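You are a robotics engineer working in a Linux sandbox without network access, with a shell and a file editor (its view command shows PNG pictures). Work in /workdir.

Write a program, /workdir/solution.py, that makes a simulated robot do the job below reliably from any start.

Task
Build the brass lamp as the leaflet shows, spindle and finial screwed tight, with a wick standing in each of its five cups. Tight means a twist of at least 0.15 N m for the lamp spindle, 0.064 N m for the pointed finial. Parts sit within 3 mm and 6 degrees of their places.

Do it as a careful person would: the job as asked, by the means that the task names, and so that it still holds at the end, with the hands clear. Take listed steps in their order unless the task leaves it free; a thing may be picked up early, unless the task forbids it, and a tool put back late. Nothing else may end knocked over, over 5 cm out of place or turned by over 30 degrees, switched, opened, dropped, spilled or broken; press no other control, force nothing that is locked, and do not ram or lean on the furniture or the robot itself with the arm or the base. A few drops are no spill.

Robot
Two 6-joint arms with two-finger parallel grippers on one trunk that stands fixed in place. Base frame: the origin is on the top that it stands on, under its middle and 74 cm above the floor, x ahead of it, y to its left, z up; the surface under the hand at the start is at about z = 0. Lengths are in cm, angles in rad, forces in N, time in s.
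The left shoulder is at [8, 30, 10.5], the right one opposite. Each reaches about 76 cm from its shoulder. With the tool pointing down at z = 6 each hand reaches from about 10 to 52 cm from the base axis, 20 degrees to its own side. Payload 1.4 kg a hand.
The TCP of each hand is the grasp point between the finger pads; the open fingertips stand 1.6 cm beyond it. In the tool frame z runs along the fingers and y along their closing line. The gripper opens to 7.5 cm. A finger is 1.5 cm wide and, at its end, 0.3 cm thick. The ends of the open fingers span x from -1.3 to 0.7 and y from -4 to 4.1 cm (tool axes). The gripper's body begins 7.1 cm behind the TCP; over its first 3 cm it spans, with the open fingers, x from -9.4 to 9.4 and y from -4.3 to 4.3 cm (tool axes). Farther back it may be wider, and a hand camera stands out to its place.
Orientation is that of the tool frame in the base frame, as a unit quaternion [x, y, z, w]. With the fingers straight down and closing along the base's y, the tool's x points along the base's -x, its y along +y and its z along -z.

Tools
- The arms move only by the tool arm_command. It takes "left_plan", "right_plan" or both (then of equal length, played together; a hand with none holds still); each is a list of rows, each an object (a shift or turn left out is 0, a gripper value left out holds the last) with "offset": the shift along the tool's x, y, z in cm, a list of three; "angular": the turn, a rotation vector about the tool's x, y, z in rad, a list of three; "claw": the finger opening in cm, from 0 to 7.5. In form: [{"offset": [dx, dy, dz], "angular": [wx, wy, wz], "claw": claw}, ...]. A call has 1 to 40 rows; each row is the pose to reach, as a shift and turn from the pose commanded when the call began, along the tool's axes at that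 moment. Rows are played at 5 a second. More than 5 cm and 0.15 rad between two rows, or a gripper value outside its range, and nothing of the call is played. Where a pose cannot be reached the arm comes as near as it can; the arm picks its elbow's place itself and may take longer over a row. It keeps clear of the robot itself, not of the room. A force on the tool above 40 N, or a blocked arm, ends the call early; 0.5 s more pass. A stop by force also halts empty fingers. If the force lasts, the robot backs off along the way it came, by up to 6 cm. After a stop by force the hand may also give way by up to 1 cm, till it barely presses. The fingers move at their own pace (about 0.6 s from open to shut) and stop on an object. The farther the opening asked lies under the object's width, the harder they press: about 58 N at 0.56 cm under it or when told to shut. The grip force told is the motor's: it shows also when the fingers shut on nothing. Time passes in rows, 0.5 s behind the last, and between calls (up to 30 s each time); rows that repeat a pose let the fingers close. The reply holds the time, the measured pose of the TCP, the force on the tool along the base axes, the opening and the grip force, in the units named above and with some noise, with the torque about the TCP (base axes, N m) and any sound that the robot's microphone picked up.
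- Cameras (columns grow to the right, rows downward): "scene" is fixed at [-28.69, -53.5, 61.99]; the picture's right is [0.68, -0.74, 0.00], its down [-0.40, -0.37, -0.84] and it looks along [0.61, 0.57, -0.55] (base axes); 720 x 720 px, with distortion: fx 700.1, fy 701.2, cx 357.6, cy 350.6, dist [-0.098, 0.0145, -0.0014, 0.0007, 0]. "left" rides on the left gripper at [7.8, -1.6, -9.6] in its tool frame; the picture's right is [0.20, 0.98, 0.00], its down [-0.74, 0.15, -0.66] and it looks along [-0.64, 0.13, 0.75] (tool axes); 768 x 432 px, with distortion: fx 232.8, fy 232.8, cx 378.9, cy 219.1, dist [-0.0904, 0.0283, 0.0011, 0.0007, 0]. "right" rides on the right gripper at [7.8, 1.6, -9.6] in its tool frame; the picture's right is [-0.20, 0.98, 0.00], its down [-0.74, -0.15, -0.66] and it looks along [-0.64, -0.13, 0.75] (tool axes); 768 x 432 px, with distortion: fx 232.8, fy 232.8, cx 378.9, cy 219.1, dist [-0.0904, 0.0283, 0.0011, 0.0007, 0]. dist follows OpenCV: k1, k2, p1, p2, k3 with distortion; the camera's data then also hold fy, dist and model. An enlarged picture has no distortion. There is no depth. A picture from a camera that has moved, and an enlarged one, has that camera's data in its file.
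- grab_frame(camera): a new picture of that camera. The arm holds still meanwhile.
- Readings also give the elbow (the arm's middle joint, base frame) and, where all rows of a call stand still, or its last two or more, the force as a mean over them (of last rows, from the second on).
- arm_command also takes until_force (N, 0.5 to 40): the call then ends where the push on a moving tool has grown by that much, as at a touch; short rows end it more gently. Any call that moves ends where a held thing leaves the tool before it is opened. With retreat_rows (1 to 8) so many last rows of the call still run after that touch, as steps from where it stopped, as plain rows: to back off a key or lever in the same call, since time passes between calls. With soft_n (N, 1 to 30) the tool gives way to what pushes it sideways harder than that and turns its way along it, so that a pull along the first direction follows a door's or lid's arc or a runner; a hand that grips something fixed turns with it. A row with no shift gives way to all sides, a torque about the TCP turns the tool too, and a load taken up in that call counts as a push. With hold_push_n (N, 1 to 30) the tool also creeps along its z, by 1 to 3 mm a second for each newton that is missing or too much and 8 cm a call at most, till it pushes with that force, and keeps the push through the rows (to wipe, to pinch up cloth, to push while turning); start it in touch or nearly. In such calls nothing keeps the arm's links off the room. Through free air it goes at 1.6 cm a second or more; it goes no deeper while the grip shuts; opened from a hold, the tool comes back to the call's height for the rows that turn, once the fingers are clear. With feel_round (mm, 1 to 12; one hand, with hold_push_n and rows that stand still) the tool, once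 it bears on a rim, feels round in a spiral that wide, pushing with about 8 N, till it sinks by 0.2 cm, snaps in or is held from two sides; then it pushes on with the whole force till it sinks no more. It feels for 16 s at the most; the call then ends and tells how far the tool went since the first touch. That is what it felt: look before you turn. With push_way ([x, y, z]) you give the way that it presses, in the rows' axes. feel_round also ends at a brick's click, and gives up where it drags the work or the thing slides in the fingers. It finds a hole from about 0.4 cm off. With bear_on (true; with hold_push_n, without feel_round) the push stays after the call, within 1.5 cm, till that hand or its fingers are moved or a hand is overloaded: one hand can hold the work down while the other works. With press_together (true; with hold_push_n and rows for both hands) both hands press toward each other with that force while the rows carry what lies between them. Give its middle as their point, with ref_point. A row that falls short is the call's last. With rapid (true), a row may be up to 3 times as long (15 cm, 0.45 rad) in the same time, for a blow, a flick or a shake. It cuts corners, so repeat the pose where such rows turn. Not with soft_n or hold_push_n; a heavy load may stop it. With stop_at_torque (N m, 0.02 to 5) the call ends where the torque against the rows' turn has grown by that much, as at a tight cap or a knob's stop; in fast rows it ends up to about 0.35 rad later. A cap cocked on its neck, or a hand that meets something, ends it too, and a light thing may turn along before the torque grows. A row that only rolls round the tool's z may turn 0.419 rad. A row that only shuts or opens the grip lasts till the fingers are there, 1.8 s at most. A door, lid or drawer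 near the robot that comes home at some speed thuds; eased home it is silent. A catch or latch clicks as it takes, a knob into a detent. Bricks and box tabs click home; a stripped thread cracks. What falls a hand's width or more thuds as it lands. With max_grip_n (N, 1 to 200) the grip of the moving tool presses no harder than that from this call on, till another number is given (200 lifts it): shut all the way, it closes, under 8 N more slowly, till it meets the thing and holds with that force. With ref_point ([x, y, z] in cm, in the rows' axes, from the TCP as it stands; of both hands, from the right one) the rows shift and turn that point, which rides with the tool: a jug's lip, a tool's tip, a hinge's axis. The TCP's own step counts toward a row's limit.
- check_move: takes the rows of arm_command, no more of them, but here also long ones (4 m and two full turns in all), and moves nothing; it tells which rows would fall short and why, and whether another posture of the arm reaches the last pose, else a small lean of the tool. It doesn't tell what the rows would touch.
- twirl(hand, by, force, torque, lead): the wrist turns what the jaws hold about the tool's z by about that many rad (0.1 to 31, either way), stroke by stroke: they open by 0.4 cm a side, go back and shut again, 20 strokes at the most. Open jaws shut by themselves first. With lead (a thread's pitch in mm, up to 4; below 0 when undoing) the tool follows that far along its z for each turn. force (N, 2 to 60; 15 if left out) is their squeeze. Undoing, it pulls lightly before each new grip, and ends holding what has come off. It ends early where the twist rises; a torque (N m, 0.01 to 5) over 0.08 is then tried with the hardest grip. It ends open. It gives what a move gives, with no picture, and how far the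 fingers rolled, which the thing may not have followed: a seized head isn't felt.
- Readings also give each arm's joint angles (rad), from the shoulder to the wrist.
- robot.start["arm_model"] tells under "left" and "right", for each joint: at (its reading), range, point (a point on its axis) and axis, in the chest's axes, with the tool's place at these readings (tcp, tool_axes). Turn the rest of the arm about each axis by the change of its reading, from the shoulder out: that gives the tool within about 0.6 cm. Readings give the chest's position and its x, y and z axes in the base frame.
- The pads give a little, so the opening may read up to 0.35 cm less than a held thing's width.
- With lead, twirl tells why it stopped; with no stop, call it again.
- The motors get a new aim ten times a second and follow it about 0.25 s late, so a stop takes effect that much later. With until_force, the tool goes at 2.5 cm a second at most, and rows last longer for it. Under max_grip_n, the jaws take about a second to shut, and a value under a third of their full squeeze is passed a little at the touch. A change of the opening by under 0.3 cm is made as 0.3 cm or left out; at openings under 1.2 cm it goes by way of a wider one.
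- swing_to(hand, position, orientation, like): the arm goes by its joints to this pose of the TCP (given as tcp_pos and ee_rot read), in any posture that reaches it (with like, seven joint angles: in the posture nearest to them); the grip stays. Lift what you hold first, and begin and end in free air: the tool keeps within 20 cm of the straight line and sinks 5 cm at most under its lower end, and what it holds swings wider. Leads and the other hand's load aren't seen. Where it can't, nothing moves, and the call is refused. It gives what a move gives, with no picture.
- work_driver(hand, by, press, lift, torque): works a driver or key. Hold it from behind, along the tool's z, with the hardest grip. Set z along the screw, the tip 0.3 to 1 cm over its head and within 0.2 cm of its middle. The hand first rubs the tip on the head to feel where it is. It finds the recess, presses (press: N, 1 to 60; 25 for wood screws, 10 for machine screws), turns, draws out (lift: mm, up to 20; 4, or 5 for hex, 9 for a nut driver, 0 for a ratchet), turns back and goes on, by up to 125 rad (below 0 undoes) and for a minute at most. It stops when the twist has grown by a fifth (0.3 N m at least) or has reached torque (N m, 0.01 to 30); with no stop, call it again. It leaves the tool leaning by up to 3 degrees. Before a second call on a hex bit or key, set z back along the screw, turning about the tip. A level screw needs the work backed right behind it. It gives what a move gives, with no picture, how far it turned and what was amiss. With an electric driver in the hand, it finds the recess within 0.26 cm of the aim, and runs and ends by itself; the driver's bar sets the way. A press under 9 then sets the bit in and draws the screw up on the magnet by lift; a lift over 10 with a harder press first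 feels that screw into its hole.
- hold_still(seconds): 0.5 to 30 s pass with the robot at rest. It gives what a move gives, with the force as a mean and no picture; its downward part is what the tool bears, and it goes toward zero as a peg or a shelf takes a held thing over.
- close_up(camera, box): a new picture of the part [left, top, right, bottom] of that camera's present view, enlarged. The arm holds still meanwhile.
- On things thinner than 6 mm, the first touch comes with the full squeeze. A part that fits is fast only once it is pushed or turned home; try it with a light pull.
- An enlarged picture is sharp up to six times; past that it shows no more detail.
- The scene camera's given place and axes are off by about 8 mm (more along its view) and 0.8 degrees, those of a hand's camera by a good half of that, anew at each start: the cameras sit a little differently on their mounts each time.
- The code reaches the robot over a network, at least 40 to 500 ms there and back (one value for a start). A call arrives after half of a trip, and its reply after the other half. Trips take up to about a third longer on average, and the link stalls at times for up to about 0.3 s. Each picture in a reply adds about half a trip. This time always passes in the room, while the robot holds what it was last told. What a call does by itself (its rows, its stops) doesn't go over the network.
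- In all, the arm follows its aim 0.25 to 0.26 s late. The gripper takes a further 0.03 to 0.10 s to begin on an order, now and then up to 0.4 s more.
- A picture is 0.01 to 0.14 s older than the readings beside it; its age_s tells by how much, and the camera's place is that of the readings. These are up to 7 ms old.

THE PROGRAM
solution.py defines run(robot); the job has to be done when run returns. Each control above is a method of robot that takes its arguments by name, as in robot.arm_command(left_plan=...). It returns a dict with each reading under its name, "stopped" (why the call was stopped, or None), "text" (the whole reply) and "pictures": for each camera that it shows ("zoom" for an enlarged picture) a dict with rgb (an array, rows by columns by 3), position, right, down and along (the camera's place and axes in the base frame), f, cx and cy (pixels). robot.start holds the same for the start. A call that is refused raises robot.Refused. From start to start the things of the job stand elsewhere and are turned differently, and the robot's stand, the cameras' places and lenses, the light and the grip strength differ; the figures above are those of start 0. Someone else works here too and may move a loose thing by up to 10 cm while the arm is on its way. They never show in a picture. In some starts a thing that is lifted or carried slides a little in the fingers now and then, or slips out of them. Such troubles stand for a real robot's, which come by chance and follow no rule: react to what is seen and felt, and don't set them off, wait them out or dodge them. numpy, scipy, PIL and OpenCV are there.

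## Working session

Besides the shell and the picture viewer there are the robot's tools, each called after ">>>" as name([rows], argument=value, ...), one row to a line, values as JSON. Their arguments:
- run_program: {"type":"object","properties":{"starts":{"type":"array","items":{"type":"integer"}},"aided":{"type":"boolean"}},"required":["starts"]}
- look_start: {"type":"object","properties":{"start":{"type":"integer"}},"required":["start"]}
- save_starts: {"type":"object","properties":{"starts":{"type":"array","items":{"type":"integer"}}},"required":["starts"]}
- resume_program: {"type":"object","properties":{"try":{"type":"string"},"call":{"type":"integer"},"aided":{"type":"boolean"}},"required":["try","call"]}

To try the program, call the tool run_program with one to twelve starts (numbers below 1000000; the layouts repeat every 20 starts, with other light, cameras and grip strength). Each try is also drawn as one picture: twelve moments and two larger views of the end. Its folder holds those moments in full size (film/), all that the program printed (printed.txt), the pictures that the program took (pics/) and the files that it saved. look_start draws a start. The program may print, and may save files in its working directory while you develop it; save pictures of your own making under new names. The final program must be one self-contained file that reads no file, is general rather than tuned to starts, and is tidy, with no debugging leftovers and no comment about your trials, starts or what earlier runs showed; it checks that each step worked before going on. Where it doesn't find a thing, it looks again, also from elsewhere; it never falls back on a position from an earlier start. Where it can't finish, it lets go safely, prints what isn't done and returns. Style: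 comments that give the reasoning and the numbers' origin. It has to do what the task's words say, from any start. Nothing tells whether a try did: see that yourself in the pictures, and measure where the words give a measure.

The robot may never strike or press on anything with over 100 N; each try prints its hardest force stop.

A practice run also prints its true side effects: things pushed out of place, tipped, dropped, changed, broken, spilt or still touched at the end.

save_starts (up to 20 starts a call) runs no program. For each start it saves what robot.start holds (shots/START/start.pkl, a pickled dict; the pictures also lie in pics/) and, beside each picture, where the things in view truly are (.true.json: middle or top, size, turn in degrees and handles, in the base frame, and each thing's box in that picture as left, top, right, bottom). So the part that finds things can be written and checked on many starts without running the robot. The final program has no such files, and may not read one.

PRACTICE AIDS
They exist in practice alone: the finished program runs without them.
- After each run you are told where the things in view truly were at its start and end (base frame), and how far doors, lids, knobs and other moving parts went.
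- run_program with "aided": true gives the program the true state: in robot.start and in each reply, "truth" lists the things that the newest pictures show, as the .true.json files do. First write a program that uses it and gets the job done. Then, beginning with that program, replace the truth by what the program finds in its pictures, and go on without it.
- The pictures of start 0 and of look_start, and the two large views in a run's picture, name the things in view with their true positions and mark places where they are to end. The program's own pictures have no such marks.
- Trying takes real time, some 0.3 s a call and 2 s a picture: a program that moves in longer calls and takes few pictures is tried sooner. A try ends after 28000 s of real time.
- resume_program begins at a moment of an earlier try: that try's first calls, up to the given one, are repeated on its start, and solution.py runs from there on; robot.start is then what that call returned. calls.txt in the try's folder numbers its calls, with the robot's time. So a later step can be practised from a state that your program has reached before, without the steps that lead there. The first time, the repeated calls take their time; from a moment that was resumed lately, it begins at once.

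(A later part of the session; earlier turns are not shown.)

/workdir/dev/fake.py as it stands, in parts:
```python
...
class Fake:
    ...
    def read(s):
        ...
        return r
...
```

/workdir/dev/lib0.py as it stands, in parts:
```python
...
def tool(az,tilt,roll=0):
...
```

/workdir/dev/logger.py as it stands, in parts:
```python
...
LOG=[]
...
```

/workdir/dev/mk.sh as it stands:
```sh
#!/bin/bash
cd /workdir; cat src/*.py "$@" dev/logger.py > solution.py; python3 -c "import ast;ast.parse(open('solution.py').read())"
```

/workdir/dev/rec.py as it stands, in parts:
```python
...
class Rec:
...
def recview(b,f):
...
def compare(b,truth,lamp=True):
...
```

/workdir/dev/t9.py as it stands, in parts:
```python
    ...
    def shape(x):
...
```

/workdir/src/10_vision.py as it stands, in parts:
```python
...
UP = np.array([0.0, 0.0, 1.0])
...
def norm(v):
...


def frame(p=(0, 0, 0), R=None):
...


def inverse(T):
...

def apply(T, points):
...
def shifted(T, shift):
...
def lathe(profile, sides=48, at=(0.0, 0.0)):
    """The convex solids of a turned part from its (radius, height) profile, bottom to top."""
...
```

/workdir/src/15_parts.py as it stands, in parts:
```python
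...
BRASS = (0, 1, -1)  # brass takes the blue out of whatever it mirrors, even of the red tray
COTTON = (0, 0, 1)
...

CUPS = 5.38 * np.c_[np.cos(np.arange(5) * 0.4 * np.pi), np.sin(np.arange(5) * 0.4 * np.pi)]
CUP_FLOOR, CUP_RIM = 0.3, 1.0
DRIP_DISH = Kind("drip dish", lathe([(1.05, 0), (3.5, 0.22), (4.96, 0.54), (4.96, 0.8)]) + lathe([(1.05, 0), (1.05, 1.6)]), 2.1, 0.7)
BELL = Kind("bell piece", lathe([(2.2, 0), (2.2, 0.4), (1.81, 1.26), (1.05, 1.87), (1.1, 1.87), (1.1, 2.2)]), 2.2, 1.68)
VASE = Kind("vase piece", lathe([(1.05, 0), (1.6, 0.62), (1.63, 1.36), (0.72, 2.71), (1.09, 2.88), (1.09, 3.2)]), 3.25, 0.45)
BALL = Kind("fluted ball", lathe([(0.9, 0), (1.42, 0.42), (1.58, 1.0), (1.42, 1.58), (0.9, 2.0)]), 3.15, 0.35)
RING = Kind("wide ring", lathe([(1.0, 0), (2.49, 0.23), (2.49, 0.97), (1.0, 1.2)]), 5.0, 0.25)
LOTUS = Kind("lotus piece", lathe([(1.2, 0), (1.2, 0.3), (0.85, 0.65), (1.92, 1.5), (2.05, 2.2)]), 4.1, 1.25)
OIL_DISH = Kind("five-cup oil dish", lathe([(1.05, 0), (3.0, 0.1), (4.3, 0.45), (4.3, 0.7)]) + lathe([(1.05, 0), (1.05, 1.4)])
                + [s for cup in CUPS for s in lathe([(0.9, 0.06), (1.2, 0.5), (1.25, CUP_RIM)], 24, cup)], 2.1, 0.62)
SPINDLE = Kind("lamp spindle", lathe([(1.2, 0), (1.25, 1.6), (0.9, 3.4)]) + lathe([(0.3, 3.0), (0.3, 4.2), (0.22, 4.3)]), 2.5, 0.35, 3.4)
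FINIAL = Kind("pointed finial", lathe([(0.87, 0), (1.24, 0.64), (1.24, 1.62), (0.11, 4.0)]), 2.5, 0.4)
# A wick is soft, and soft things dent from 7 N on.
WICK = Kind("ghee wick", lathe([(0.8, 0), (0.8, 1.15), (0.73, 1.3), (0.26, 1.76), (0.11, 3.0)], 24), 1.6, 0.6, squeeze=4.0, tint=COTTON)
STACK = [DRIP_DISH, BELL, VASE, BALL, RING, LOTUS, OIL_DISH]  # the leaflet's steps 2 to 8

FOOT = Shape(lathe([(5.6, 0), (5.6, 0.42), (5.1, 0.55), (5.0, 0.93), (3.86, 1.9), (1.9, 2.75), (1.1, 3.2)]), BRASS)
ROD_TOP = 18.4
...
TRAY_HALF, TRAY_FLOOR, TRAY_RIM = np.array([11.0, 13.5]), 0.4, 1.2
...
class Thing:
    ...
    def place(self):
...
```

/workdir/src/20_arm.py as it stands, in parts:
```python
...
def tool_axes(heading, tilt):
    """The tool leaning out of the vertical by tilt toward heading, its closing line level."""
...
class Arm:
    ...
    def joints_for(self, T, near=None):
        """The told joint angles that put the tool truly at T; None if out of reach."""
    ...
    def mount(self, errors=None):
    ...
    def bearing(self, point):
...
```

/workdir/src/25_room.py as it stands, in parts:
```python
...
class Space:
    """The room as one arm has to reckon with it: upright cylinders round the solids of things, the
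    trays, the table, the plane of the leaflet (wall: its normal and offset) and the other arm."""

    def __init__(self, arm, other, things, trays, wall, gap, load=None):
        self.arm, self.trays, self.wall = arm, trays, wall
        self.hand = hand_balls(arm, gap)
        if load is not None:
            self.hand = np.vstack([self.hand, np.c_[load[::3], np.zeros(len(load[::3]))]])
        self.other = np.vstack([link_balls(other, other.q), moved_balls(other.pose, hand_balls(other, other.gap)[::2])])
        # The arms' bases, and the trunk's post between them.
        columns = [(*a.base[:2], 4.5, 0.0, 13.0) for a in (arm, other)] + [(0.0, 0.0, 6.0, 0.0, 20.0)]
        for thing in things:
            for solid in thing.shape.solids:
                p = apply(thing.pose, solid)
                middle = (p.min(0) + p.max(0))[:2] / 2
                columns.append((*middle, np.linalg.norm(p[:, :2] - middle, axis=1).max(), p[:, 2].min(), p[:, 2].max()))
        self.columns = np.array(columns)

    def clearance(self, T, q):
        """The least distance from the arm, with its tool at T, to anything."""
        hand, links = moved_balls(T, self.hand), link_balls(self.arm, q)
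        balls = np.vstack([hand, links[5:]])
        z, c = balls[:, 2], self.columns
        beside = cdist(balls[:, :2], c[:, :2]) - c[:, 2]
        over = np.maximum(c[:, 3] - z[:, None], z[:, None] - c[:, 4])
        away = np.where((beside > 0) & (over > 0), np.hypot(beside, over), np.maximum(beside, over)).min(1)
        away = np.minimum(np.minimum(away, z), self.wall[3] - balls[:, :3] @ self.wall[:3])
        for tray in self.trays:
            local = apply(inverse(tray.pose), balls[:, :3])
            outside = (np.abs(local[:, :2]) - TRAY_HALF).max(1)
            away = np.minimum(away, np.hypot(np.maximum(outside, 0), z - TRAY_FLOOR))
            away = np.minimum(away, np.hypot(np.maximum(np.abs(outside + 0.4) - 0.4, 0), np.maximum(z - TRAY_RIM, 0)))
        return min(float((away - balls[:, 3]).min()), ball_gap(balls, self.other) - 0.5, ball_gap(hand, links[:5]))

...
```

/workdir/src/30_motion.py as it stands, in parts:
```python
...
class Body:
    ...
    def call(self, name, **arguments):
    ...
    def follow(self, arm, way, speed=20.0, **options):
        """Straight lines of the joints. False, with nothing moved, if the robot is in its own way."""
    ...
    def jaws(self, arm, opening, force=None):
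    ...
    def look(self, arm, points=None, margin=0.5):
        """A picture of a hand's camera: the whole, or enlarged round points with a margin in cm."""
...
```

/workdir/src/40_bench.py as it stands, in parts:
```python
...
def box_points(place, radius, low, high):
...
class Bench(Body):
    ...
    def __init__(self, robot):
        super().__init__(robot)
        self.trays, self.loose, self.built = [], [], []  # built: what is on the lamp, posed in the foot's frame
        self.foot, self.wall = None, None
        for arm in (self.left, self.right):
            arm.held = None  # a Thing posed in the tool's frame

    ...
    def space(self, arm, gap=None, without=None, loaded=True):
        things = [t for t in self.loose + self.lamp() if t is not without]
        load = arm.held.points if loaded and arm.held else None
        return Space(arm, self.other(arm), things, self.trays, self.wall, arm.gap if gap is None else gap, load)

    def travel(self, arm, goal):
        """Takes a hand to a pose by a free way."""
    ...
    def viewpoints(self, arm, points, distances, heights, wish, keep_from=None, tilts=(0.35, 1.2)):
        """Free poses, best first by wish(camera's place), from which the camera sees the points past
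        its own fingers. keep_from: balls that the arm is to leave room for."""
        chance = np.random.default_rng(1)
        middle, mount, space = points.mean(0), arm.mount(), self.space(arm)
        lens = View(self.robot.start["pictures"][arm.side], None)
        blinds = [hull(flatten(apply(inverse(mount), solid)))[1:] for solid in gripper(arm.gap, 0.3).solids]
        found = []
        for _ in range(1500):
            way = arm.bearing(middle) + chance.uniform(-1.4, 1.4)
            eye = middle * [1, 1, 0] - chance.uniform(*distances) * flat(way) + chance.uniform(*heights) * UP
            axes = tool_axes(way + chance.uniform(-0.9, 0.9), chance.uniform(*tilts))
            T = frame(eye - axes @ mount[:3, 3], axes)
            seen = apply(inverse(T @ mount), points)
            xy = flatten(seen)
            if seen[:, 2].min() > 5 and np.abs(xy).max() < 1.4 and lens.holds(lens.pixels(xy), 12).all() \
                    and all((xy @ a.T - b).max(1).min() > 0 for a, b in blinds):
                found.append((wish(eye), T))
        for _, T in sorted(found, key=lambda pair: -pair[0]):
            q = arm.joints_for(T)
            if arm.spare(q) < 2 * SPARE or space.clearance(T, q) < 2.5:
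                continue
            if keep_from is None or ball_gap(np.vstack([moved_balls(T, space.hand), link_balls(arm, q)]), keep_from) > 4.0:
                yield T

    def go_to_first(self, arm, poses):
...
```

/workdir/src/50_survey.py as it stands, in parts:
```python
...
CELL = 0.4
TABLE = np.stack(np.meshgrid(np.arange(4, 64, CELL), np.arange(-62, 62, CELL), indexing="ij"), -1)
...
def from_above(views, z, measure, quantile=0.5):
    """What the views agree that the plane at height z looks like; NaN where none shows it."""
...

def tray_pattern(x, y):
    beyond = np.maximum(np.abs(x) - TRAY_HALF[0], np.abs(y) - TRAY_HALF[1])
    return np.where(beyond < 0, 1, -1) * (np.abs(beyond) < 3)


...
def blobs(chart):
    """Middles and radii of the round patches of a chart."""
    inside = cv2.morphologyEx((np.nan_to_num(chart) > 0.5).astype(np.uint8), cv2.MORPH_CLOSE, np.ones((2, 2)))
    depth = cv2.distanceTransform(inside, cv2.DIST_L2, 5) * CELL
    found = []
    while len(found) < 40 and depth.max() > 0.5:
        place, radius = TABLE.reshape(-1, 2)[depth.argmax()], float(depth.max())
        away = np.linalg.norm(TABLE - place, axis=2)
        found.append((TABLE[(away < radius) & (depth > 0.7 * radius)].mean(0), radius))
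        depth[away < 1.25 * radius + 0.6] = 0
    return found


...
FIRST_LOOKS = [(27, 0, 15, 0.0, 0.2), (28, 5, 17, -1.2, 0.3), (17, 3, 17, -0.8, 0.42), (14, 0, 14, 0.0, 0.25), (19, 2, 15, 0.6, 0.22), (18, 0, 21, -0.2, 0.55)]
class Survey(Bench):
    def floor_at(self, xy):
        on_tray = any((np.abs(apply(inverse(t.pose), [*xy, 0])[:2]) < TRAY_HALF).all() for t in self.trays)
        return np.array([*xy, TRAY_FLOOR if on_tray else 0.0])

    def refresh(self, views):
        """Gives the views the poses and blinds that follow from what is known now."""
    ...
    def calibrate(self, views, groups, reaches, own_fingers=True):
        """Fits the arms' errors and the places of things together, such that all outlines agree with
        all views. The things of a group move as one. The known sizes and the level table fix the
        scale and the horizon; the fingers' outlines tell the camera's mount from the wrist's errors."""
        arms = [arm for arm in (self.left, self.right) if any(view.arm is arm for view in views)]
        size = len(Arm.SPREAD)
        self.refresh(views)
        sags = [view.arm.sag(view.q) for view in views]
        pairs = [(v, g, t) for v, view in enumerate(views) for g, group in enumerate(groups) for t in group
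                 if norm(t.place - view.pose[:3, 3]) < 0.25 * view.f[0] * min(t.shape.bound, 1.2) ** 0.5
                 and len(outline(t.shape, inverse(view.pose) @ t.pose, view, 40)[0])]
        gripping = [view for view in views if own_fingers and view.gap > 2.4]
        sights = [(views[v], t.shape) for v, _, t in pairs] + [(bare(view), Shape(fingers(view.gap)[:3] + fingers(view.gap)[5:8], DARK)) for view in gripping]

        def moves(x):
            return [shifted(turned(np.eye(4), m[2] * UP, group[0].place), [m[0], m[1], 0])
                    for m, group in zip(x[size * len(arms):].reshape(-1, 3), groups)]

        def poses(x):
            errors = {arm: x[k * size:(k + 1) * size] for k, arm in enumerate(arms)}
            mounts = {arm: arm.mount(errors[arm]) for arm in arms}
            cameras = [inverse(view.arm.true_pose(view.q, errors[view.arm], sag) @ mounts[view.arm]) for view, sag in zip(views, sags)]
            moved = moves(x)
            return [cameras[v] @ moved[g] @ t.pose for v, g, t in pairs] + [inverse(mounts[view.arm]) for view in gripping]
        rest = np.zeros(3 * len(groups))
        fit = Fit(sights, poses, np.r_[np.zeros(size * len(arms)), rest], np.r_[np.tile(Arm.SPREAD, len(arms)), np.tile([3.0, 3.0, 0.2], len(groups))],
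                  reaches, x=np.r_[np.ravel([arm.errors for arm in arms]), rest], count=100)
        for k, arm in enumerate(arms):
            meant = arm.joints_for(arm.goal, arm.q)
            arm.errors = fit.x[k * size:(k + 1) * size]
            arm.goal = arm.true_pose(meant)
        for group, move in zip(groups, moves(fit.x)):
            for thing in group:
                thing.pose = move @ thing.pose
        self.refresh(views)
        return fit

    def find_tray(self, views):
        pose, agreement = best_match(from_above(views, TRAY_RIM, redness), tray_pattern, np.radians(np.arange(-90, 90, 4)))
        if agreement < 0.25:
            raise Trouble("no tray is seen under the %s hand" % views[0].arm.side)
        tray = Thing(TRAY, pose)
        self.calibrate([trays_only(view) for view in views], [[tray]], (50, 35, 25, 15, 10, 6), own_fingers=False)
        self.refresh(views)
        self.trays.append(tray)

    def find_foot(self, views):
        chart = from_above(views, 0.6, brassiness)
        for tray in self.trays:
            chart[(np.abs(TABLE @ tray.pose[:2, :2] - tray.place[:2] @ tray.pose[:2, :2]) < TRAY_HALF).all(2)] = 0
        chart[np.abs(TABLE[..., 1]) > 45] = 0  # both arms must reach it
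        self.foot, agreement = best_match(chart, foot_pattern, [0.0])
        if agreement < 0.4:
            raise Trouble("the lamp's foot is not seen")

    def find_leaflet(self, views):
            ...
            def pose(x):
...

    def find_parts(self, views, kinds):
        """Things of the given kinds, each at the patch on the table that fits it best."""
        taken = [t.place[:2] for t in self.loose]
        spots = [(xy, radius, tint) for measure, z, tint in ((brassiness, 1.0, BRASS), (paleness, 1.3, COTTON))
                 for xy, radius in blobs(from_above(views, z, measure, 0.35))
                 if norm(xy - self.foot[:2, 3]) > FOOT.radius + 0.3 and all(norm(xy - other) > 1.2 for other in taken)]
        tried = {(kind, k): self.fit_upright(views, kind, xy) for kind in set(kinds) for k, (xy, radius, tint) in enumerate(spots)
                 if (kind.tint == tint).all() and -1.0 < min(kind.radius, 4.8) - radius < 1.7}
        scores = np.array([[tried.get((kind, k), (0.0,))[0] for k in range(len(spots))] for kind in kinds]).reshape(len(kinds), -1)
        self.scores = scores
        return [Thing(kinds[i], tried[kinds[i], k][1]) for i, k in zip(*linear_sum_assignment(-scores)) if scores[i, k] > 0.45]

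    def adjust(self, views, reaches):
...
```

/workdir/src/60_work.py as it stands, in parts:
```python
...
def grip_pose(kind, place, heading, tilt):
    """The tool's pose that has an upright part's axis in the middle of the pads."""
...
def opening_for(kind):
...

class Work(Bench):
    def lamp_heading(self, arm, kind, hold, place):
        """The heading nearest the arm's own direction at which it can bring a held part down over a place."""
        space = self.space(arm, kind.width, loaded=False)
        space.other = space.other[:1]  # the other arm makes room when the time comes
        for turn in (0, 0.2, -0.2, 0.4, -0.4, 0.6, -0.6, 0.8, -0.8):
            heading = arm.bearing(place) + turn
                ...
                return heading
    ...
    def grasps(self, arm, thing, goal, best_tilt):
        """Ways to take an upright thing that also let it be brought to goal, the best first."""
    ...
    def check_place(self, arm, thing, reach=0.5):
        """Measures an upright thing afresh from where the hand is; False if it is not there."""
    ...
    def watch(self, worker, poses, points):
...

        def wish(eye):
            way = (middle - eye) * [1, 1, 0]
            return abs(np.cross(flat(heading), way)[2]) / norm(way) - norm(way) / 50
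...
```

View /tmp/m.png

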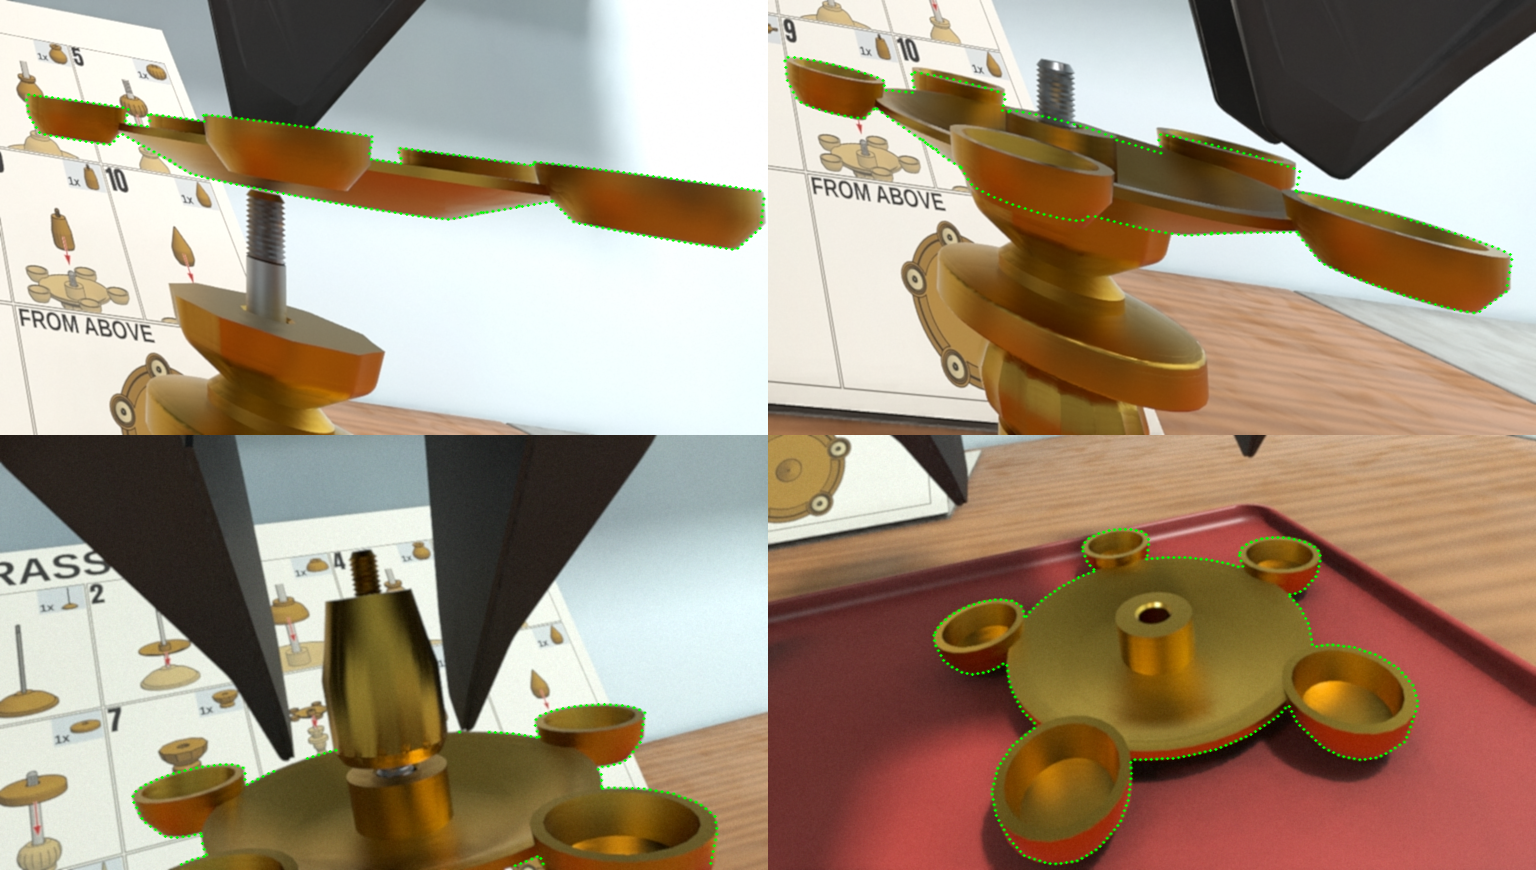

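```bash
cd /workdir; python3 - <<'E'
def sub(p,*pairs):
    s=open(p).read()
    for a,b in zip(pairs[::2],pairs[1::2]):
        assert a in s,(p,a)
        s=s.replace(a,b)
    open(p,'w').write(s)
open('/workdir/dev/sub.py','w').write('''def sub(p,*pairs):
    p='/workdir/'+p; s=open(p).read()
    for a,b in zip(pairs[::2],pairs[1::2]):
        assert a in s,(p,a)
        s=s.replace(a,b)
    open(p,'w').write(s)
def cut(p,a,b,new):
    p='/workdir/'+p; s=open(p).read(); i=s.index(a); j=s.index(b,i) if b else len(s)
    open(p,'w').write(s[:i]+new+s[j:])
''')
sub('src/15_parts.py','CUPS = 5.38','CUPS = 5.24','CUP_FLOOR, CUP_RIM = 0.3, 1.0','CUP_FLOOR, CUP_RIM = 0.65, 1.4',
'(1.05, 0), (3.5, 0.22), (4.96, 0.54), (4.96, 0.8)','(1.05, 0), (3.5, 0.3), (4.97, 0.6), (4.98, 0.85)',
'(0.9, 0), (1.42, 0.42), (1.58, 1.0), (1.42, 1.58), (0.9, 2.0)','(0.9, 0), (1.42, 0.4), (1.57, 0.8), (1.57, 1.2), (1.42, 1.6), (0.9, 2.0)',
'(0.85, 0.65), (1.92, 1.5)','(0.9, 0.58), (1.9, 1.48)',
'(1.05, 0), (3.0, 0.1), (4.3, 0.45), (4.3, 0.7)','(2.3, 0), (4.22, 0.79), (4.23, 1.0)',
'(0.9, 0.06), (1.2, 0.5), (1.25, CUP_RIM)','(0.9, 0.4), (1.2, 0.82), (1.31, CUP_RIM)',
'lathe([(1.2, 0), (1.25, 1.6), (0.9, 3.4)]) + lathe([(0.3, 3.0), (0.3, 4.2), (0.22, 4.3)])','lathe([(1.09, 0), (1.24, 0.29), (1.24, 1.74), (0.89, 3.4)]) + lathe([(0.27, 3.0), (0.27, 4.2), (0.2, 4.3)])',
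'(0.87, 0), (1.24, 0.64), (1.24, 1.62), (0.11, 4.0)','(0.9, 0), (1.24, 0.6), (1.24, 1.6), (0.1, 4.0)')
sub('src/25_room.py',"the plane of the leaflet (wall: its normal and offset) and","the leaflet (posed at the middle of its lower edge, 42 cm wide and leaning back\n    by 20 degrees) and",
"trays, wall, gap","trays, leaflet, gap","self.trays, self.wall = arm, trays, wall","self.trays, self.leaflet = arm, trays, leaflet",
"        away = np.minimum(np.minimum(away, z), self.wall[3] - balls[:, :3] @ self.wall[:3])\n",
"        local = apply(inverse(self.leaflet), balls[:, :3])\n        away = np.minimum(np.minimum(away, z), np.maximum(0.34 * z - 0.94 * local[:, 0], np.abs(local[:, 1]) - 21.0) - 0.5)\n")
sub('src/40_bench.py','self.foot, self.wall','self.foot, self.leaflet','self.trays, self.wall,','self.trays, self.leaflet,',
"wish(camera's place)","wish(pose)","found.append((wish(eye), T))","found.append((wish(T), T))")
sub('src/60_work.py',"def wish(eye):\n            way = (middle - eye) * [1, 1, 0]","def wish(T):\n            way = (middle - (T @ arm.mount())[:3, 3]) * [1, 1, 0]","class Work(Bench)","class Work(Survey)")
s=open('src/50_survey.py').read()
s=s.replace('''    depth = cv2.distanceTransform(inside, cv2.DIST_L2, 5) * CELL
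''','''    depth = cv2.distanceTransform(inside, cv2.DIST_L2, 5) * CELL
''').replace("while len(found) < 40 and depth.max() > 0.5:","while len(found) < 30 and depth.max() > 0.5:")
i=s.index("    def find_parts(self"); j=s.index("        tried = {")
s=s[:i]+'''    def find_parts(self, views, kinds, beyond=0.0):
        """Things of the given kinds, each at the patch that fits it best, on the trays or up to beyond cm off them."""
        free = np.min([off_tray(tray, TABLE) for tray in self.trays], 0) < beyond
        free &= (TABLE - self.leaflet[:2, 3]) @ self.leaflet[:2, 0] < -0.5
        for thing in self.loose + self.lamp()[:1]:
            free &= np.linalg.norm(TABLE - thing.place[:2], axis=2) > 0.9 * min(thing.shape.radius, 5.6)
        spots = [(xy, radius, tint) for measure, z, tint in ((brassiness, 1.0, BRASS), (paleness, 1.3, COTTON))
                 for xy, radius in blobs(from_above(views, z, measure, 0.35) * free)]
'''+s[j:]
s=s.replace('''def tray_pattern(x, y):''','''def off_tray(tray, xy):
    """How far beyond a tray's edge points lie; below 0 on it."""
    return (np.abs((xy - tray.place[:2]) @ tray.pose[:2, :2]) - TRAY_HALF).max(-1)


def tray_pattern(x, y):''')
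s=s.replace("chart[(np.abs(TABLE @ tray.pose[:2, :2] - tray.place[:2] @ tray.pose[:2, :2]) < TRAY_HALF).all(2)] = 0","chart[off_tray(tray, TABLE) < 0] = 0")
s=s.replace('''        on_tray = any((np.abs(apply(inverse(t.pose), [*xy, 0])[:2]) < TRAY_HALF).all() for t in self.trays)
        return np.array([*xy, TRAY_FLOOR if on_tray else 0.0])''','''        return np.array([*xy, TRAY_FLOOR if any(off_tray(tray, xy) < 0 for tray in self.trays) else 0.0])''')
s=s.replace('''        self.refresh(views)
        return fit


def bare''','''        self.refresh(views)
        return fit

    def first_looks(self, arm):
        views = []
        for ahead, out, z, heading, tilt in FIRST_LOOKS:
            q = arm.joints_for(frame(arm.base + [ahead, out * arm.sign, z], tool_axes(heading * arm.sign, tilt)))
            if self.follow(arm, [arm.joints_for(arm.goal, arm.q), q]):
                views.append(self.look(arm))
        return views

    def park(self, arm):
        self.travel(arm, frame(arm.base + [18, 3 * arm.sign, 21], tool_axes(0.0, 0.55)))

    def varied_looks(self, arm, targets, earlier):
        """For each target a whole and an enlarged picture, from the pose that is most unlike all earlier ones."""
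        views = []
        for points in targets:
            def wish(T):
                return min(norm(T[:3, 3] - v.tool[:3, 3]) / 15 + norm(T[:3, :3] - v.tool[:3, :3]) for v in earlier + views)
            try:
                self.go_to_first(arm, self.viewpoints(arm, points, (8, 26), (10, 26), wish, tilts=(0.1, 0.85)))
            except Stopped:
                raise
            except Trouble:
                continue
            self.call("hold_still", seconds=0.5)
            views += [self.look(arm), self.look(arm, points, 2.0)]
        return views

    def survey(self):
        arms = self.left, self.right
        first = [self.first_looks(arm) for arm in arms]
        views = first[0] + first[1]
        for own in first:
            self.find_tray(own)
        self.find_foot(views)
        self.find_leaflet(views)
        self.adjust(views, (14, 10, 6, 4, 3))
        self.find_leaflet(views)
        self.loose = self.find_parts(views, ALL_PARTS)
        self.adjust(views, (4, 3))
        for arm, tray, own in zip(arms, self.trays, first):
            self.jaws(arm, 3.5)
            lamp = box_points(self.foot[:3, 3], 4.5, 0, 5)
            quarters = [box_points(apply(tray.pose, [x, y, 0]), 4.0, 0.4, 2.5) for x in (-5, 5) for y in (-7, 7)]
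            views += self.varied_looks(arm, quarters + [lamp] * 4, own)
            self.park(arm)
        self.adjust(views, (12, 8, 5, 4))
        self.loose = []
        self.refresh(views)
        self.loose = self.find_parts(views, ALL_PARTS)
        self.adjust(views, (5, 4, 3))
        return views


def bare''')
open('src/50_survey.py','w').write(s)
sub('src/15_parts.py',"# the leaflet's steps 2 to 8\n","# the leaflet's steps 2 to 8\nALL_PARTS = STACK + [SPINDLE, FINIAL] + [WICK] * 5\n")
E
cat > /tmp/r.py <<'E'
exec(open('/workdir/dev/rec.py').read())
for n in (0,2,5,6,8,10,12,14,15,16,18,19):
    r=Rec(f'013_start{n}'); b=Survey(r); V=[recview(b,f) for f in r.frames if not f['zoom']]; t=time.time()
    for a in (b.left,b.right): b.find_tray([v for v in V if v.arm is a])
    b.find_foot(V); b.adjust(V,(14,10,6,4,3)); b.find_leaflet(V); t1=time.time()
    b.loose=b.find_parts(V,ALL_PARTS); t2=time.time()
    S=np.sort(b.scores,1); f=b.adjust(V,(4,3))
    print(n,compare(b,r.truth),'margin',(S[:9,-1]-S[:9,-2]).round(2),'wicks',S[9,-6:].round(2))
E
python3 /tmp/r.py
```

```text
0 n 15 rms 0.13 max 18.87 lamp spindle shift [-1.4 -0. ] margin [0.62 0.27 0.32 0.1  0.29 0.38 0.72 0.15 0.04] wicks [0.   0.6  0.74 0.74 0.8  0.86]
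2 n 15 rms 0.17 max 0.29 drip dish shift [-0.1  0. ] margin [0.64 0.38 0.3  0.1  0.28 0.39 0.7  0.09 0.1 ] wicks [0.   0.61 0.62 0.65 0.67 0.76]
5 n 15 rms 0.27 max 0.45 ghee wick shift [-0.1  0.3] margin [0.63 0.23 0.26 0.01 0.16 0.24 0.68 0.2  0.  ] wicks [0.   0.58 0.6  0.72 0.82 0.82]
6 n 15 rms 0.16 max 0.27 ghee wick shift [-0.  -0.3] margin [0.68 0.25 0.37 0.03 0.28 0.42 0.74 0.28 0.27] wicks [0.   0.57 0.67 0.69 0.7  0.71]
8 n 15 rms 0.20 max 0.34 ghee wick shift [-1.1  0.1] margin [0.6  0.29 0.3  0.1  0.47 0.34 0.68 0.14 0.01] wicks [0.   0.67 0.76 0.78 0.8  0.9 ]
10 n 14 rms 0.23 max 0.64 fluted ball shift [-0.4 -0.4] margin [0.52 0.32 0.34 0.14 0.45 0.38 0.58 0.01 0.23] wicks [0.   0.   0.68 0.76 0.83 0.84]
12 n 15 rms 0.18 max 0.33 ghee wick shift [ 0.2 -0. ] margin [0.54 0.33 0.31 0.08 0.35 0.27 0.52 0.02 0.05] wicks [0.   0.47 0.49 0.5  0.61 0.68]
14 n 15 rms 0.17 max 0.27 ghee wick shift [-1.4  0.1] margin [0.6  0.25 0.32 0.03 0.23 0.41 0.65 0.16 0.26] wicks [0.   0.72 0.72 0.74 0.8  0.82]
15 n 15 rms 0.30 max 0.50 ghee wick shift [ 0.  -0.4] margin [0.62 0.24 0.27 0.13 0.01 0.24 0.68 0.21 0.1 ] wicks [0.   0.69 0.71 0.76 0.77 0.8 ]
16 n 15 rms 0.14 max 17.45 pointed finial shift [-0.3 -0.2] margin [0.64 0.4  0.46 0.1  0.25 0.38 0.68 0.05 0.04] wicks [0.   0.68 0.69 0.71 0.72 0.84]
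18 n 14 rms 0.10 max 0.15 drip dish shift [0.5 0.2] margin [0.6  0.32 0.21 0.19 0.47 0.37 0.62 0.07 0.17] wicks [0.   0.75 0.82 0.83 0.85 0.88]
19 n 15 rms 0.19 max 17.49 pointed finial shift [-1.7 -0.1] margin [0.65 0.31 0.26 0.01 0.34 0.26 0.53 0.13 0.02] wicks [0.   0.73 0.74 0.74 0.74 0.77]
```

```bash
cd /workdir; cat > dev/e10.py <<'E'
def run(robot):
    b=Work(robot); b.survey(); print('NSURVEY',len(LOG),len(b.loose))
    top=b.foot[:3,3]+ROD_TOP*UP
    for arm,kinds in((b.left,(DRIP_DISH,BELL,VASE,BALL)),(b.right,(OIL_DISH,SPINDLE,WICK))):
        for k in kinds:
            t=[t for t in b.loose if t.shape is k][0]; b.jaws(arm,opening_for(k))
            G=b.grasps(arm,t,top,.6)
            if not G: print('no grasp',k.name); continue
            try: b.travel(arm,shifted(G[0],4.5*UP))
            except Trouble as e: print(e); continue
            b.check_place(arm,t)
        b.jaws(arm,4.0)
        for d in(-.8,0,.8):
            try: b.travel(arm,grip_pose(SPINDLE,top+1.5*UP,arm.bearing(top)+d,.75))
            except Trouble as e: print(e); continue
            b.look(arm,box_points(top,1.5,-3,3))
        b.park(arm)
E
dev/mk.sh dev/e10.py
```

```text
(no output)
```

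>>> run_program(starts=[1,6,15,18,13,4], aided=true)

```text
start 1: the program ran to its end; ended at 214 s after 174 calls; force stops 0; side effects: none; picture: runs/014_start1/film.png
truly, at the start (base frame, cm): lamp foot middle [34.5, 2.9, 9.2], turned -86.0 degrees; drip dish middle [34.2, 34.1, 1.2], turned -90.0 degrees; bell piece middle [24.3, 19.6, 1.5], turned -90.0 degrees; vase piece middle [36.3, 19.1, 2.0], turned -90.0 degrees; fluted ball middle [23.4, 35.6, 1.4], turned -90.0 degrees; wide ring middle [24.1, 27.6, 1.0], turned -90.0 degrees; lotus piece middle [31.8, 24.4, 1.5], turned -90.0 degrees; five-cup oil dish middle [34.9, -29.5, 1.1], turned -84.0 degrees; ghee wick middle [22.7, -14.8, 1.9], turned 96.0 degrees; ghee wick middle [23.2, -19.8, 1.9], turned 96.0 degrees; ghee wick middle [24.1, -29.7, 1.9], turned 96.0 degrees; ghee wick middle [24.6, -34.7, 1.9], turned 96.0 degrees; lamp spindle middle [36.5, -15.0, 2.6], turned 96.0 degrees; pointed finial middle [30.0, -15.6, 2.4], turned 96.0 degrees; red tray middle [30.3, 27.6, 0.6], turned -90.0 degrees; red tray middle [30.8, -24.1, 0.6], turned -84.0 degrees
truly, at the end (base frame, cm): lamp foot middle [34.5, 2.9, 9.2], turned -86.0 degrees; drip dish middle [34.2, 34.1, 1.2], turned -90.0 degrees; bell piece middle [24.3, 19.6, 1.5], turned -90.0 degrees; vase piece middle [36.3, 19.1, 2.0], turned -90.0 degrees; fluted ball middle [23.4, 35.6, 1.4], turned -90.0 degrees; wide ring middle [24.1, 27.6, 1.0], turned -90.0 degrees; lotus piece middle [31.8, 24.4, 1.5], turned -90.0 degrees; five-cup oil dish middle [34.9, -29.5, 1.1], turned -84.0 degrees; ghee wick middle [22.7, -14.8, 1.9], turned 96.0 degrees; ghee wick middle [23.2, -19.8, 1.9], turned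 96.0 degrees; ghee wick middle [23.7, -24.8, 1.9], turned 96.0 degrees; ghee wick middle [24.1, -29.7, 1.9], turned 96.0 degrees; ghee wick middle [24.6, -34.7, 1.9], turned 96.0 degrees; lamp spindle middle [36.5, -15.0, 2.6], turned 96.0 degrees; pointed finial middle [30.0, -15.6, 2.4], turned 96.0 degrees; red tray middle [30.3, 27.6, 0.6], turned -90.0 degrees
NSURVEY 122 14
place drip dish [-0.084 -0.097 -0.034 -0.017] [0.984]
place bell piece [-0.024  0.085 -0.1    0.   ] [0.984]
place vase piece [0.045 0.005 0.012 0.018] [0.878]
place fluted ball [-0.028  0.178 -0.163  0.018] [0.708]
place five-cup oil dish [ 0.043  0.031 -0.01   0.002] [0.934]
place lamp spindle [-0.123  0.011  0.1   -0.007] [0.962]
place ghee wick [ 0.164 -0.168 -0.08  -0.005] [0.798]

start 6: the program ran to its end; ended at 256 s after 201 calls; force stops 0; side effects: none; picture: runs/014_start6/film.png
truly, at the start (base frame, cm): lamp foot middle [20.7, -3.1, 9.2], turned 57.0 degrees; drip dish middle [28.6, 31.5, 1.2], turned -85.0 degrees; bell piece middle [20.0, 16.1, 1.5], turned -85.0 degrees; vase piece middle [32.0, 16.8, 2.0], turned -85.0 degrees; fluted ball middle [17.7, 32.0, 1.4], turned -85.0 degrees; wide ring middle [19.1, 24.1, 1.0], turned -85.0 degrees; lotus piece middle [27.0, 21.6, 1.5], turned -85.0 degrees; five-cup oil dish middle [27.9, -35.1, 1.1], turned -96.0 degrees; ghee wick middle [17.9, -28.2, 1.9], turned 84.0 degrees; ghee wick middle [17.4, -33.1, 1.9], turned 84.0 degrees; ghee wick middle [16.8, -38.1, 1.9], turned 84.0 degrees; lamp spindle middle [32.5, -21.2, 2.6], turned 84.0 degrees; pointed finial middle [26.0, -20.5, 2.4], turned 84.0 degrees; red tray middle [25.1, -29.0, 0.6], turned -96.0 degrees; red tray middle [25.2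, 24.7, 0.6], turned -85.0 degrees; lamp leaflet middle [51.4, 9.8, 13.3], turned -87.0 degrees
truly, at the end (base frame, cm): lamp foot middle [20.7, -3.1, 9.2], turned 57.0 degrees; drip dish middle [28.6, 31.5, 1.2], turned -85.0 degrees; bell piece middle [20.0, 16.1, 1.5], turned -85.0 degrees; vase piece middle [32.0, 16.8, 2.0], turned -85.0 degrees; fluted ball middle [17.7, 32.0, 1.4], turned -85.0 degrees; wide ring middle [19.1, 24.1, 1.0], turned -85.0 degrees; lotus piece middle [27.0, 21.6, 1.5], turned -85.0 degrees; five-cup oil dish middle [27.9, -35.1, 1.1], turned -96.0 degrees; ghee wick middle [19.0, -18.2, 1.9], turned 84.0 degrees; ghee wick middle [18.5, -23.2, 1.9], turned 84.0 degrees; ghee wick middle [17.9, -28.2, 1.9], turned 84.0 degrees; ghee wick middle [17.4, -33.1, 1.9], turned 84.0 degrees; ghee wick middle [16.8, -38.1, 1.9], turned 84.0 degrees; lamp spindle middle [32.5, -21.2, 2.6], turned 84.0 degrees; pointed finial middle [26.0, -20.5, 2.4], turned 84.0 degrees; red tray middle [25.1, -29.0, 0.6], turned -96.0 degrees
NSURVEY 142 13
place drip dish [-0.026 -0.052  0.018 -0.017] [0.984]
the left arm finds no way to [19.7 16.3  8.2]
place vase piece [-0.053 -0.074  0.086  0.003] [0.88]
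place fluted ball [-0.04   0.128 -0.229 -0.048] [0.631]
place five-cup oil dish [ 0.027  0.066 -0.03   0.   ] [0.895]
place lamp spindle [-0.109  0.104  0.024 -0.045] [0.976]
place ghee wick [-0.004 -0.1   -0.136 -0.052] [0.776]

start 15: the program ran to its end; ended at 219 s after 254 calls; force stops 0; side effects: none; picture: runs/014_start15/film.png
truly, at the start (base frame, cm): lamp foot middle [37.0, -3.4, 9.2], turned -95.0 degrees; drip dish middle [35.1, 27.0, 1.2], turned -91.0 degrees; bell piece middle [24.9, 12.7, 1.5], turned -91.0 degrees; vase piece middle [36.9, 12.0, 2.0], turned -91.0 degrees; fluted ball middle [24.4, 28.7, 1.4], turned -91.0 degrees; wide ring middle [24.8, 20.7, 1.0], turned -91.0 degrees; lotus piece middle [32.5, 17.4, 1.5], turned -91.0 degrees; five-cup oil dish middle [35.2, -36.0, 1.1], turned -86.0 degrees; ghee wick middle [23.5, -20.9, 1.9], turned 94.0 degrees; ghee wick middle [23.8, -25.9, 1.9], turned 94.0 degrees; ghee wick middle [24.2, -30.9, 1.9], turned 94.0 degrees; ghee wick middle [24.5, -35.8, 1.9], turned 94.0 degrees; ghee wick middle [24.8, -40.8, 1.9], turned 94.0 degrees; lamp spindle middle [37.3, -21.5, 2.6], turned 94.0 degrees; pointed finial middle [30.8, -21.9, 2.4], turned 94.0 degrees; red tray middle [31.3, -30.4, 0.6], turned -86.0 degrees
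truly, at the end (base frame, cm): lamp foot middle [37.0, -3.4, 9.2], turned -95.0 degrees; drip dish middle [35.1, 27.0, 1.2], turned -91.0 degrees; bell piece middle [24.9, 12.7, 1.5], turned -91.0 degrees; vase piece middle [36.9, 12.0, 2.0], turned -91.0 degrees; fluted ball middle [24.4, 28.7, 1.4], turned -91.0 degrees; wide ring middle [24.8, 20.7, 1.0], turned -91.0 degrees; lotus piece middle [32.5, 17.4, 1.5], turned -91.0 degrees; five-cup oil dish middle [35.2, -36.0, 1.1], turned -86.0 degrees; ghee wick middle [23.5, -20.9, 1.9], turned 94.0 degrees; ghee wick middle [23.8, -25.9, 1.9], turned 94.0 degrees; ghee wick middle [24.2, -30.9, 1.9], turned 94.0 degrees; ghee wick middle [24.5, -35.8, 1.9], turned 94.0 degrees; ghee wick middle [24.8, -40.8, 1.9], turned 94.0 degrees; lamp spindle middle [37.3, -21.5, 2.6], turned 94.0 degrees; pointed finial middle [30.8, -21.9, 2.4], turned 94.0 degrees; red tray middle [31.3, -30.4, 0.6], turned -86.0 degrees
NSURVEY 202 14
place drip dish [-0.184 -0.232  0.003 -0.012] [0.984]
place bell piece [-0.02   0.014 -0.038 -0.013] [0.991]
place vase piece [-0.099 -0.031  0.039  0.037] [0.883]
place fluted ball [ 0.087 -0.049 -0.112  0.027] [0.712]
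place five-cup oil dish [-0.054 -0.013  0.053 -0.004] [0.901]
place lamp spindle [-0.213  0.023  0.093  0.037] [0.985]
place ghee wick [ 0.056 -0.004 -0.062  0.036] [0.862]

start 18: the program ran to its end; ended at 297 s after 249 calls; force stops 0; side effects: none; picture: runs/014_start18/film.png
truly, at the start (base frame, cm): lamp foot middle [23.7, 12.1, 9.2], turned 88.0 degrees; drip dish middle [35.8, 43.0, 1.2], turned -93.0 degrees; bell piece middle [25.0, 29.1, 1.5], turned -93.0 degrees; vase piece middle [36.9, 27.9, 2.0], turned -93.0 degrees; fluted ball middle [25.1, 45.1, 1.4], turned -93.0 degrees; wide ring middle [25.3, 37.1, 1.0], turned -93.0 degrees; lotus piece middle [32.8, 33.5, 1.5], turned -93.0 degrees; five-cup oil dish middle [34.3, -19.2, 1.1], turned -95.0 degrees; ghee wick middle [24.9, -2.6, 1.9], turned 85.0 degrees; ghee wick middle [24.5, -7.6, 1.9], turned 85.0 degrees; ghee wick middle [24.1, -12.6, 1.9], turned 85.0 degrees; ghee wick middle [23.7, -17.6, 1.9], turned 85.0 degrees; ghee wick middle [23.3, -22.6, 1.9], turned 85.0 degrees; lamp spindle middle [38.4, -5.2, 2.6], turned 85.0 degrees; pointed finial middle [31.9, -4.7, 2.4], turned 85.0 degrees; red tray middle [31.4, 36.7, 0.6], turned -93.0 degrees
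truly, at the end (base frame, cm): lamp foot middle [23.7, 12.1, 9.2], turned 88.0 degrees; drip dish middle [35.8, 43.0, 1.2], turned -93.0 degrees; bell piece middle [25.0, 29.1, 1.5], turned -93.0 degrees; vase piece middle [36.9, 27.9, 2.0], turned -93.0 degrees; fluted ball middle [25.1, 45.1, 1.4], turned -93.0 degrees; wide ring middle [25.3, 37.1, 1.0], turned -93.0 degrees; lotus piece middle [32.8, 33.5, 1.5], turned -93.0 degrees; five-cup oil dish middle [34.3, -19.2, 1.1], turned -95.0 degrees; ghee wick middle [24.9, -2.6, 1.9], turned 85.0 degrees; ghee wick middle [24.5, -7.6, 1.9], turned 85.0 degrees; ghee wick middle [24.1, -12.6, 1.9], turned 85.0 degrees; ghee wick middle [23.7, -17.6, 1.9], turned 85.0 degrees; ghee wick middle [23.3, -22.6, 1.9], turned 85.0 degrees; lamp spindle middle [38.4, -5.2, 2.6], turned 85.0 degrees; pointed finial middle [31.9, -4.7, 2.4], turned 85.0 degrees; red tray middle [31.4, 36.7, 0.6], turned -93.0 degrees
NSURVEY 197 14
place drip dish [-0.087  0.065 -0.025 -0.009] [0.992]
place bell piece [-0.    -0.013  0.022 -0.036] [0.994]
place vase piece [ 0.037  0.028  0.074 -0.004] [0.821]
place fluted ball [ 0.092  0.026 -0.045 -0.009] [0.703]
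place five-cup oil dish [-0.142  0.185 -0.062  0.006] [0.927]
place lamp spindle [-0.161  0.183  0.039  0.017] [0.91]
place ghee wick [-0.038  0.142 -0.024  0.001] [0.866]

start 13: the program ran to its end; ended at 250 s after 202 calls; force stops 0; side effects: none; picture: runs/014_start13/film.png
truly, at the start (base frame, cm): lamp foot middle [27.8, 2.8, 9.2], turned 160.0 degrees; drip dish middle [35.3, 32.3, 1.2], turned -89.0 degrees; bell piece middle [25.5, 17.7, 1.5], turned -89.0 degrees; vase piece middle [37.5, 17.4, 2.0], turned -89.0 degrees; fluted ball middle [24.5, 33.7, 1.4], turned -89.0 degrees; wide ring middle [25.2, 25.7, 1.0], turned -89.0 degrees; lotus piece middle [32.9, 22.6, 1.5], turned -89.0 degrees; five-cup oil dish middle [33.7, -30.1, 1.1], turned -96.0 degrees; ghee wick middle [24.6, -13.3, 1.9], turned 84.0 degrees; ghee wick middle [24.1, -18.3, 1.9], turned 84.0 degrees; ghee wick middle [23.6, -23.3, 1.9], turned 84.0 degrees; ghee wick middle [23.1, -28.2, 1.9], turned 84.0 degrees; ghee wick middle [22.6, -33.2, 1.9], turned 84.0 degrees; lamp spindle middle [38.1, -16.2, 2.6], turned 84.0 degrees; pointed finial middle [31.6, -15.5, 2.4], turned 84.0 degrees; red tray middle [31.4, 25.8, 0.6], turned -89.0 degrees
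truly, at the end (base frame, cm): lamp foot middle [27.8, 2.8, 9.2], turned 160.0 degrees; drip dish middle [35.3, 32.3, 1.2], turned -89.0 degrees; bell piece middle [25.5, 17.7, 1.5], turned -89.0 degrees; vase piece middle [37.5, 17.4, 2.0], turned -89.0 degrees; fluted ball middle [24.5, 33.7, 1.4], turned -89.0 degrees; wide ring middle [25.2, 25.7, 1.0], turned -89.0 degrees; lotus piece middle [32.9, 22.6, 1.5], turned -89.0 degrees; five-cup oil dish middle [33.7, -30.1, 1.1], turned -96.0 degrees; ghee wick middle [24.6, -13.3, 1.9], turned 84.0 degrees; ghee wick middle [24.1, -18.3, 1.9], turned 84.0 degrees; ghee wick middle [23.6, -23.3, 1.9], turned 84.0 degrees; ghee wick middle [23.1, -28.2, 1.9], turned 84.0 degrees; ghee wick middle [22.6, -33.2, 1.9], turned 84.0 degrees; lamp spindle middle [38.1, -16.2, 2.6], turned 84.0 degrees; pointed finial middle [31.6, -15.5, 2.4], turned 84.0 degrees; red tray middle [31.4, 25.8, 0.6], turned -89.0 degrees
NSURVEY 150 14
place drip dish [-0.053 -0.058  0.044 -0.015] [0.992]
place bell piece [ 0.03  -0.018 -0.01  -0.026] [0.999]
place vase piece [0.106 0.011 0.045 0.042] [0.84]
place fluted ball [-0.027  0.138 -0.011  0.03 ] [0.779]
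place five-cup oil dish [ 0.099 -0.032 -0.099 -0.005] [0.961]
place lamp spindle [ 0.017  0.085  0.017 -0.024] [0.962]
place ghee wick [ 0.125 -0.09  -0.072 -0.012] [0.828]

start 4: the program ran to its end; ended at 259 s after 249 calls; force stops 0; side effects: none; picture: runs/014_start4/film.png
truly, at the start (base frame, cm): lamp foot middle [36.9, 3.0, 9.2], turned 147.0 degrees; drip dish middle [33.4, 36.7, 1.2], turned -78.0 degrees; bell piece middle [26.5, 20.5, 1.5], turned -78.0 degrees; vase piece middle [38.4, 22.5, 2.0], turned -78.0 degrees; fluted ball middle [22.5, 36.0, 1.4], turned -78.0 degrees; wide ring middle [24.7, 28.3, 1.0], turned -78.0 degrees; lotus piece middle [32.9, 26.7, 1.5], turned -78.0 degrees; five-cup oil dish middle [35.3, -31.6, 1.1], turned -95.0 degrees; ghee wick middle [25.9, -14.9, 1.9], turned 85.0 degrees; ghee wick middle [25.5, -19.9, 1.9], turned 85.0 degrees; ghee wick middle [25.1, -24.9, 1.9], turned 85.0 degrees; ghee wick middle [24.7, -29.9, 1.9], turned 85.0 degrees; ghee wick middle [24.2, -34.8, 1.9], turned 85.0 degrees; lamp spindle middle [39.5, -17.6, 2.6], turned 85.0 degrees; pointed finial middle [33.0, -17.0, 2.4], turned 85.0 degrees; red tray middle [32.3, -25.5, 0.6], turned -95.0 degrees
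truly, at the end (base frame, cm): lamp foot middle [36.9, 3.0, 9.2], turned 147.0 degrees; drip dish middle [33.4, 36.7, 1.2], turned -78.0 degrees; vase piece middle [38.4, 22.5, 2.0], turned -78.0 degrees; fluted ball middle [22.5, 36.0, 1.4], turned -78.0 degrees; wide ring middle [24.7, 28.3, 1.0], turned -78.0 degrees; lotus piece middle [32.9, 26.7, 1.5], turned -78.0 degrees; five-cup oil dish middle [35.3, -31.6, 1.1], turned -95.0 degrees; ghee wick middle [25.9, -14.9, 1.9], turned 85.0 degrees; ghee wick middle [25.5, -19.9, 1.9], turned 85.0 degrees; ghee wick middle [25.1, -24.9, 1.9], turned 85.0 degrees; ghee wick middle [24.7, -29.9, 1.9], turned 85.0 degrees; ghee wick middle [24.2, -34.8, 1.9], turned 85.0 degrees; lamp spindle middle [39.5, -17.6, 2.6], turned 85.0 degrees; pointed finial middle [33.0, -17.0, 2.4], turned 85.0 degrees; red tray middle [30.8, 29.6, 0.6], turned -78.0 degrees; red tray middle [32.3, -25.5, 0.6], turned -95.0 degrees
NSURVEY 197 14
place drip dish [0.009 0.024 0.021 0.   ] [1.]
place bell piece [ 0.03  -0.001 -0.031  0.022] [1.]
place vase piece [ 0.177  0.041 -0.02  -0.016] [0.874]
place fluted ball [-0.056  0.114 -0.069 -0.012] [0.744]
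place five-cup oil dish [0.16  0.072 0.035 0.   ] [0.925]
place lamp spindle [-0.096  0.161  0.083  0.007] [0.955]
place ghee wick [ 0.033 -0.129 -0.024  0.043] [0.83]
```

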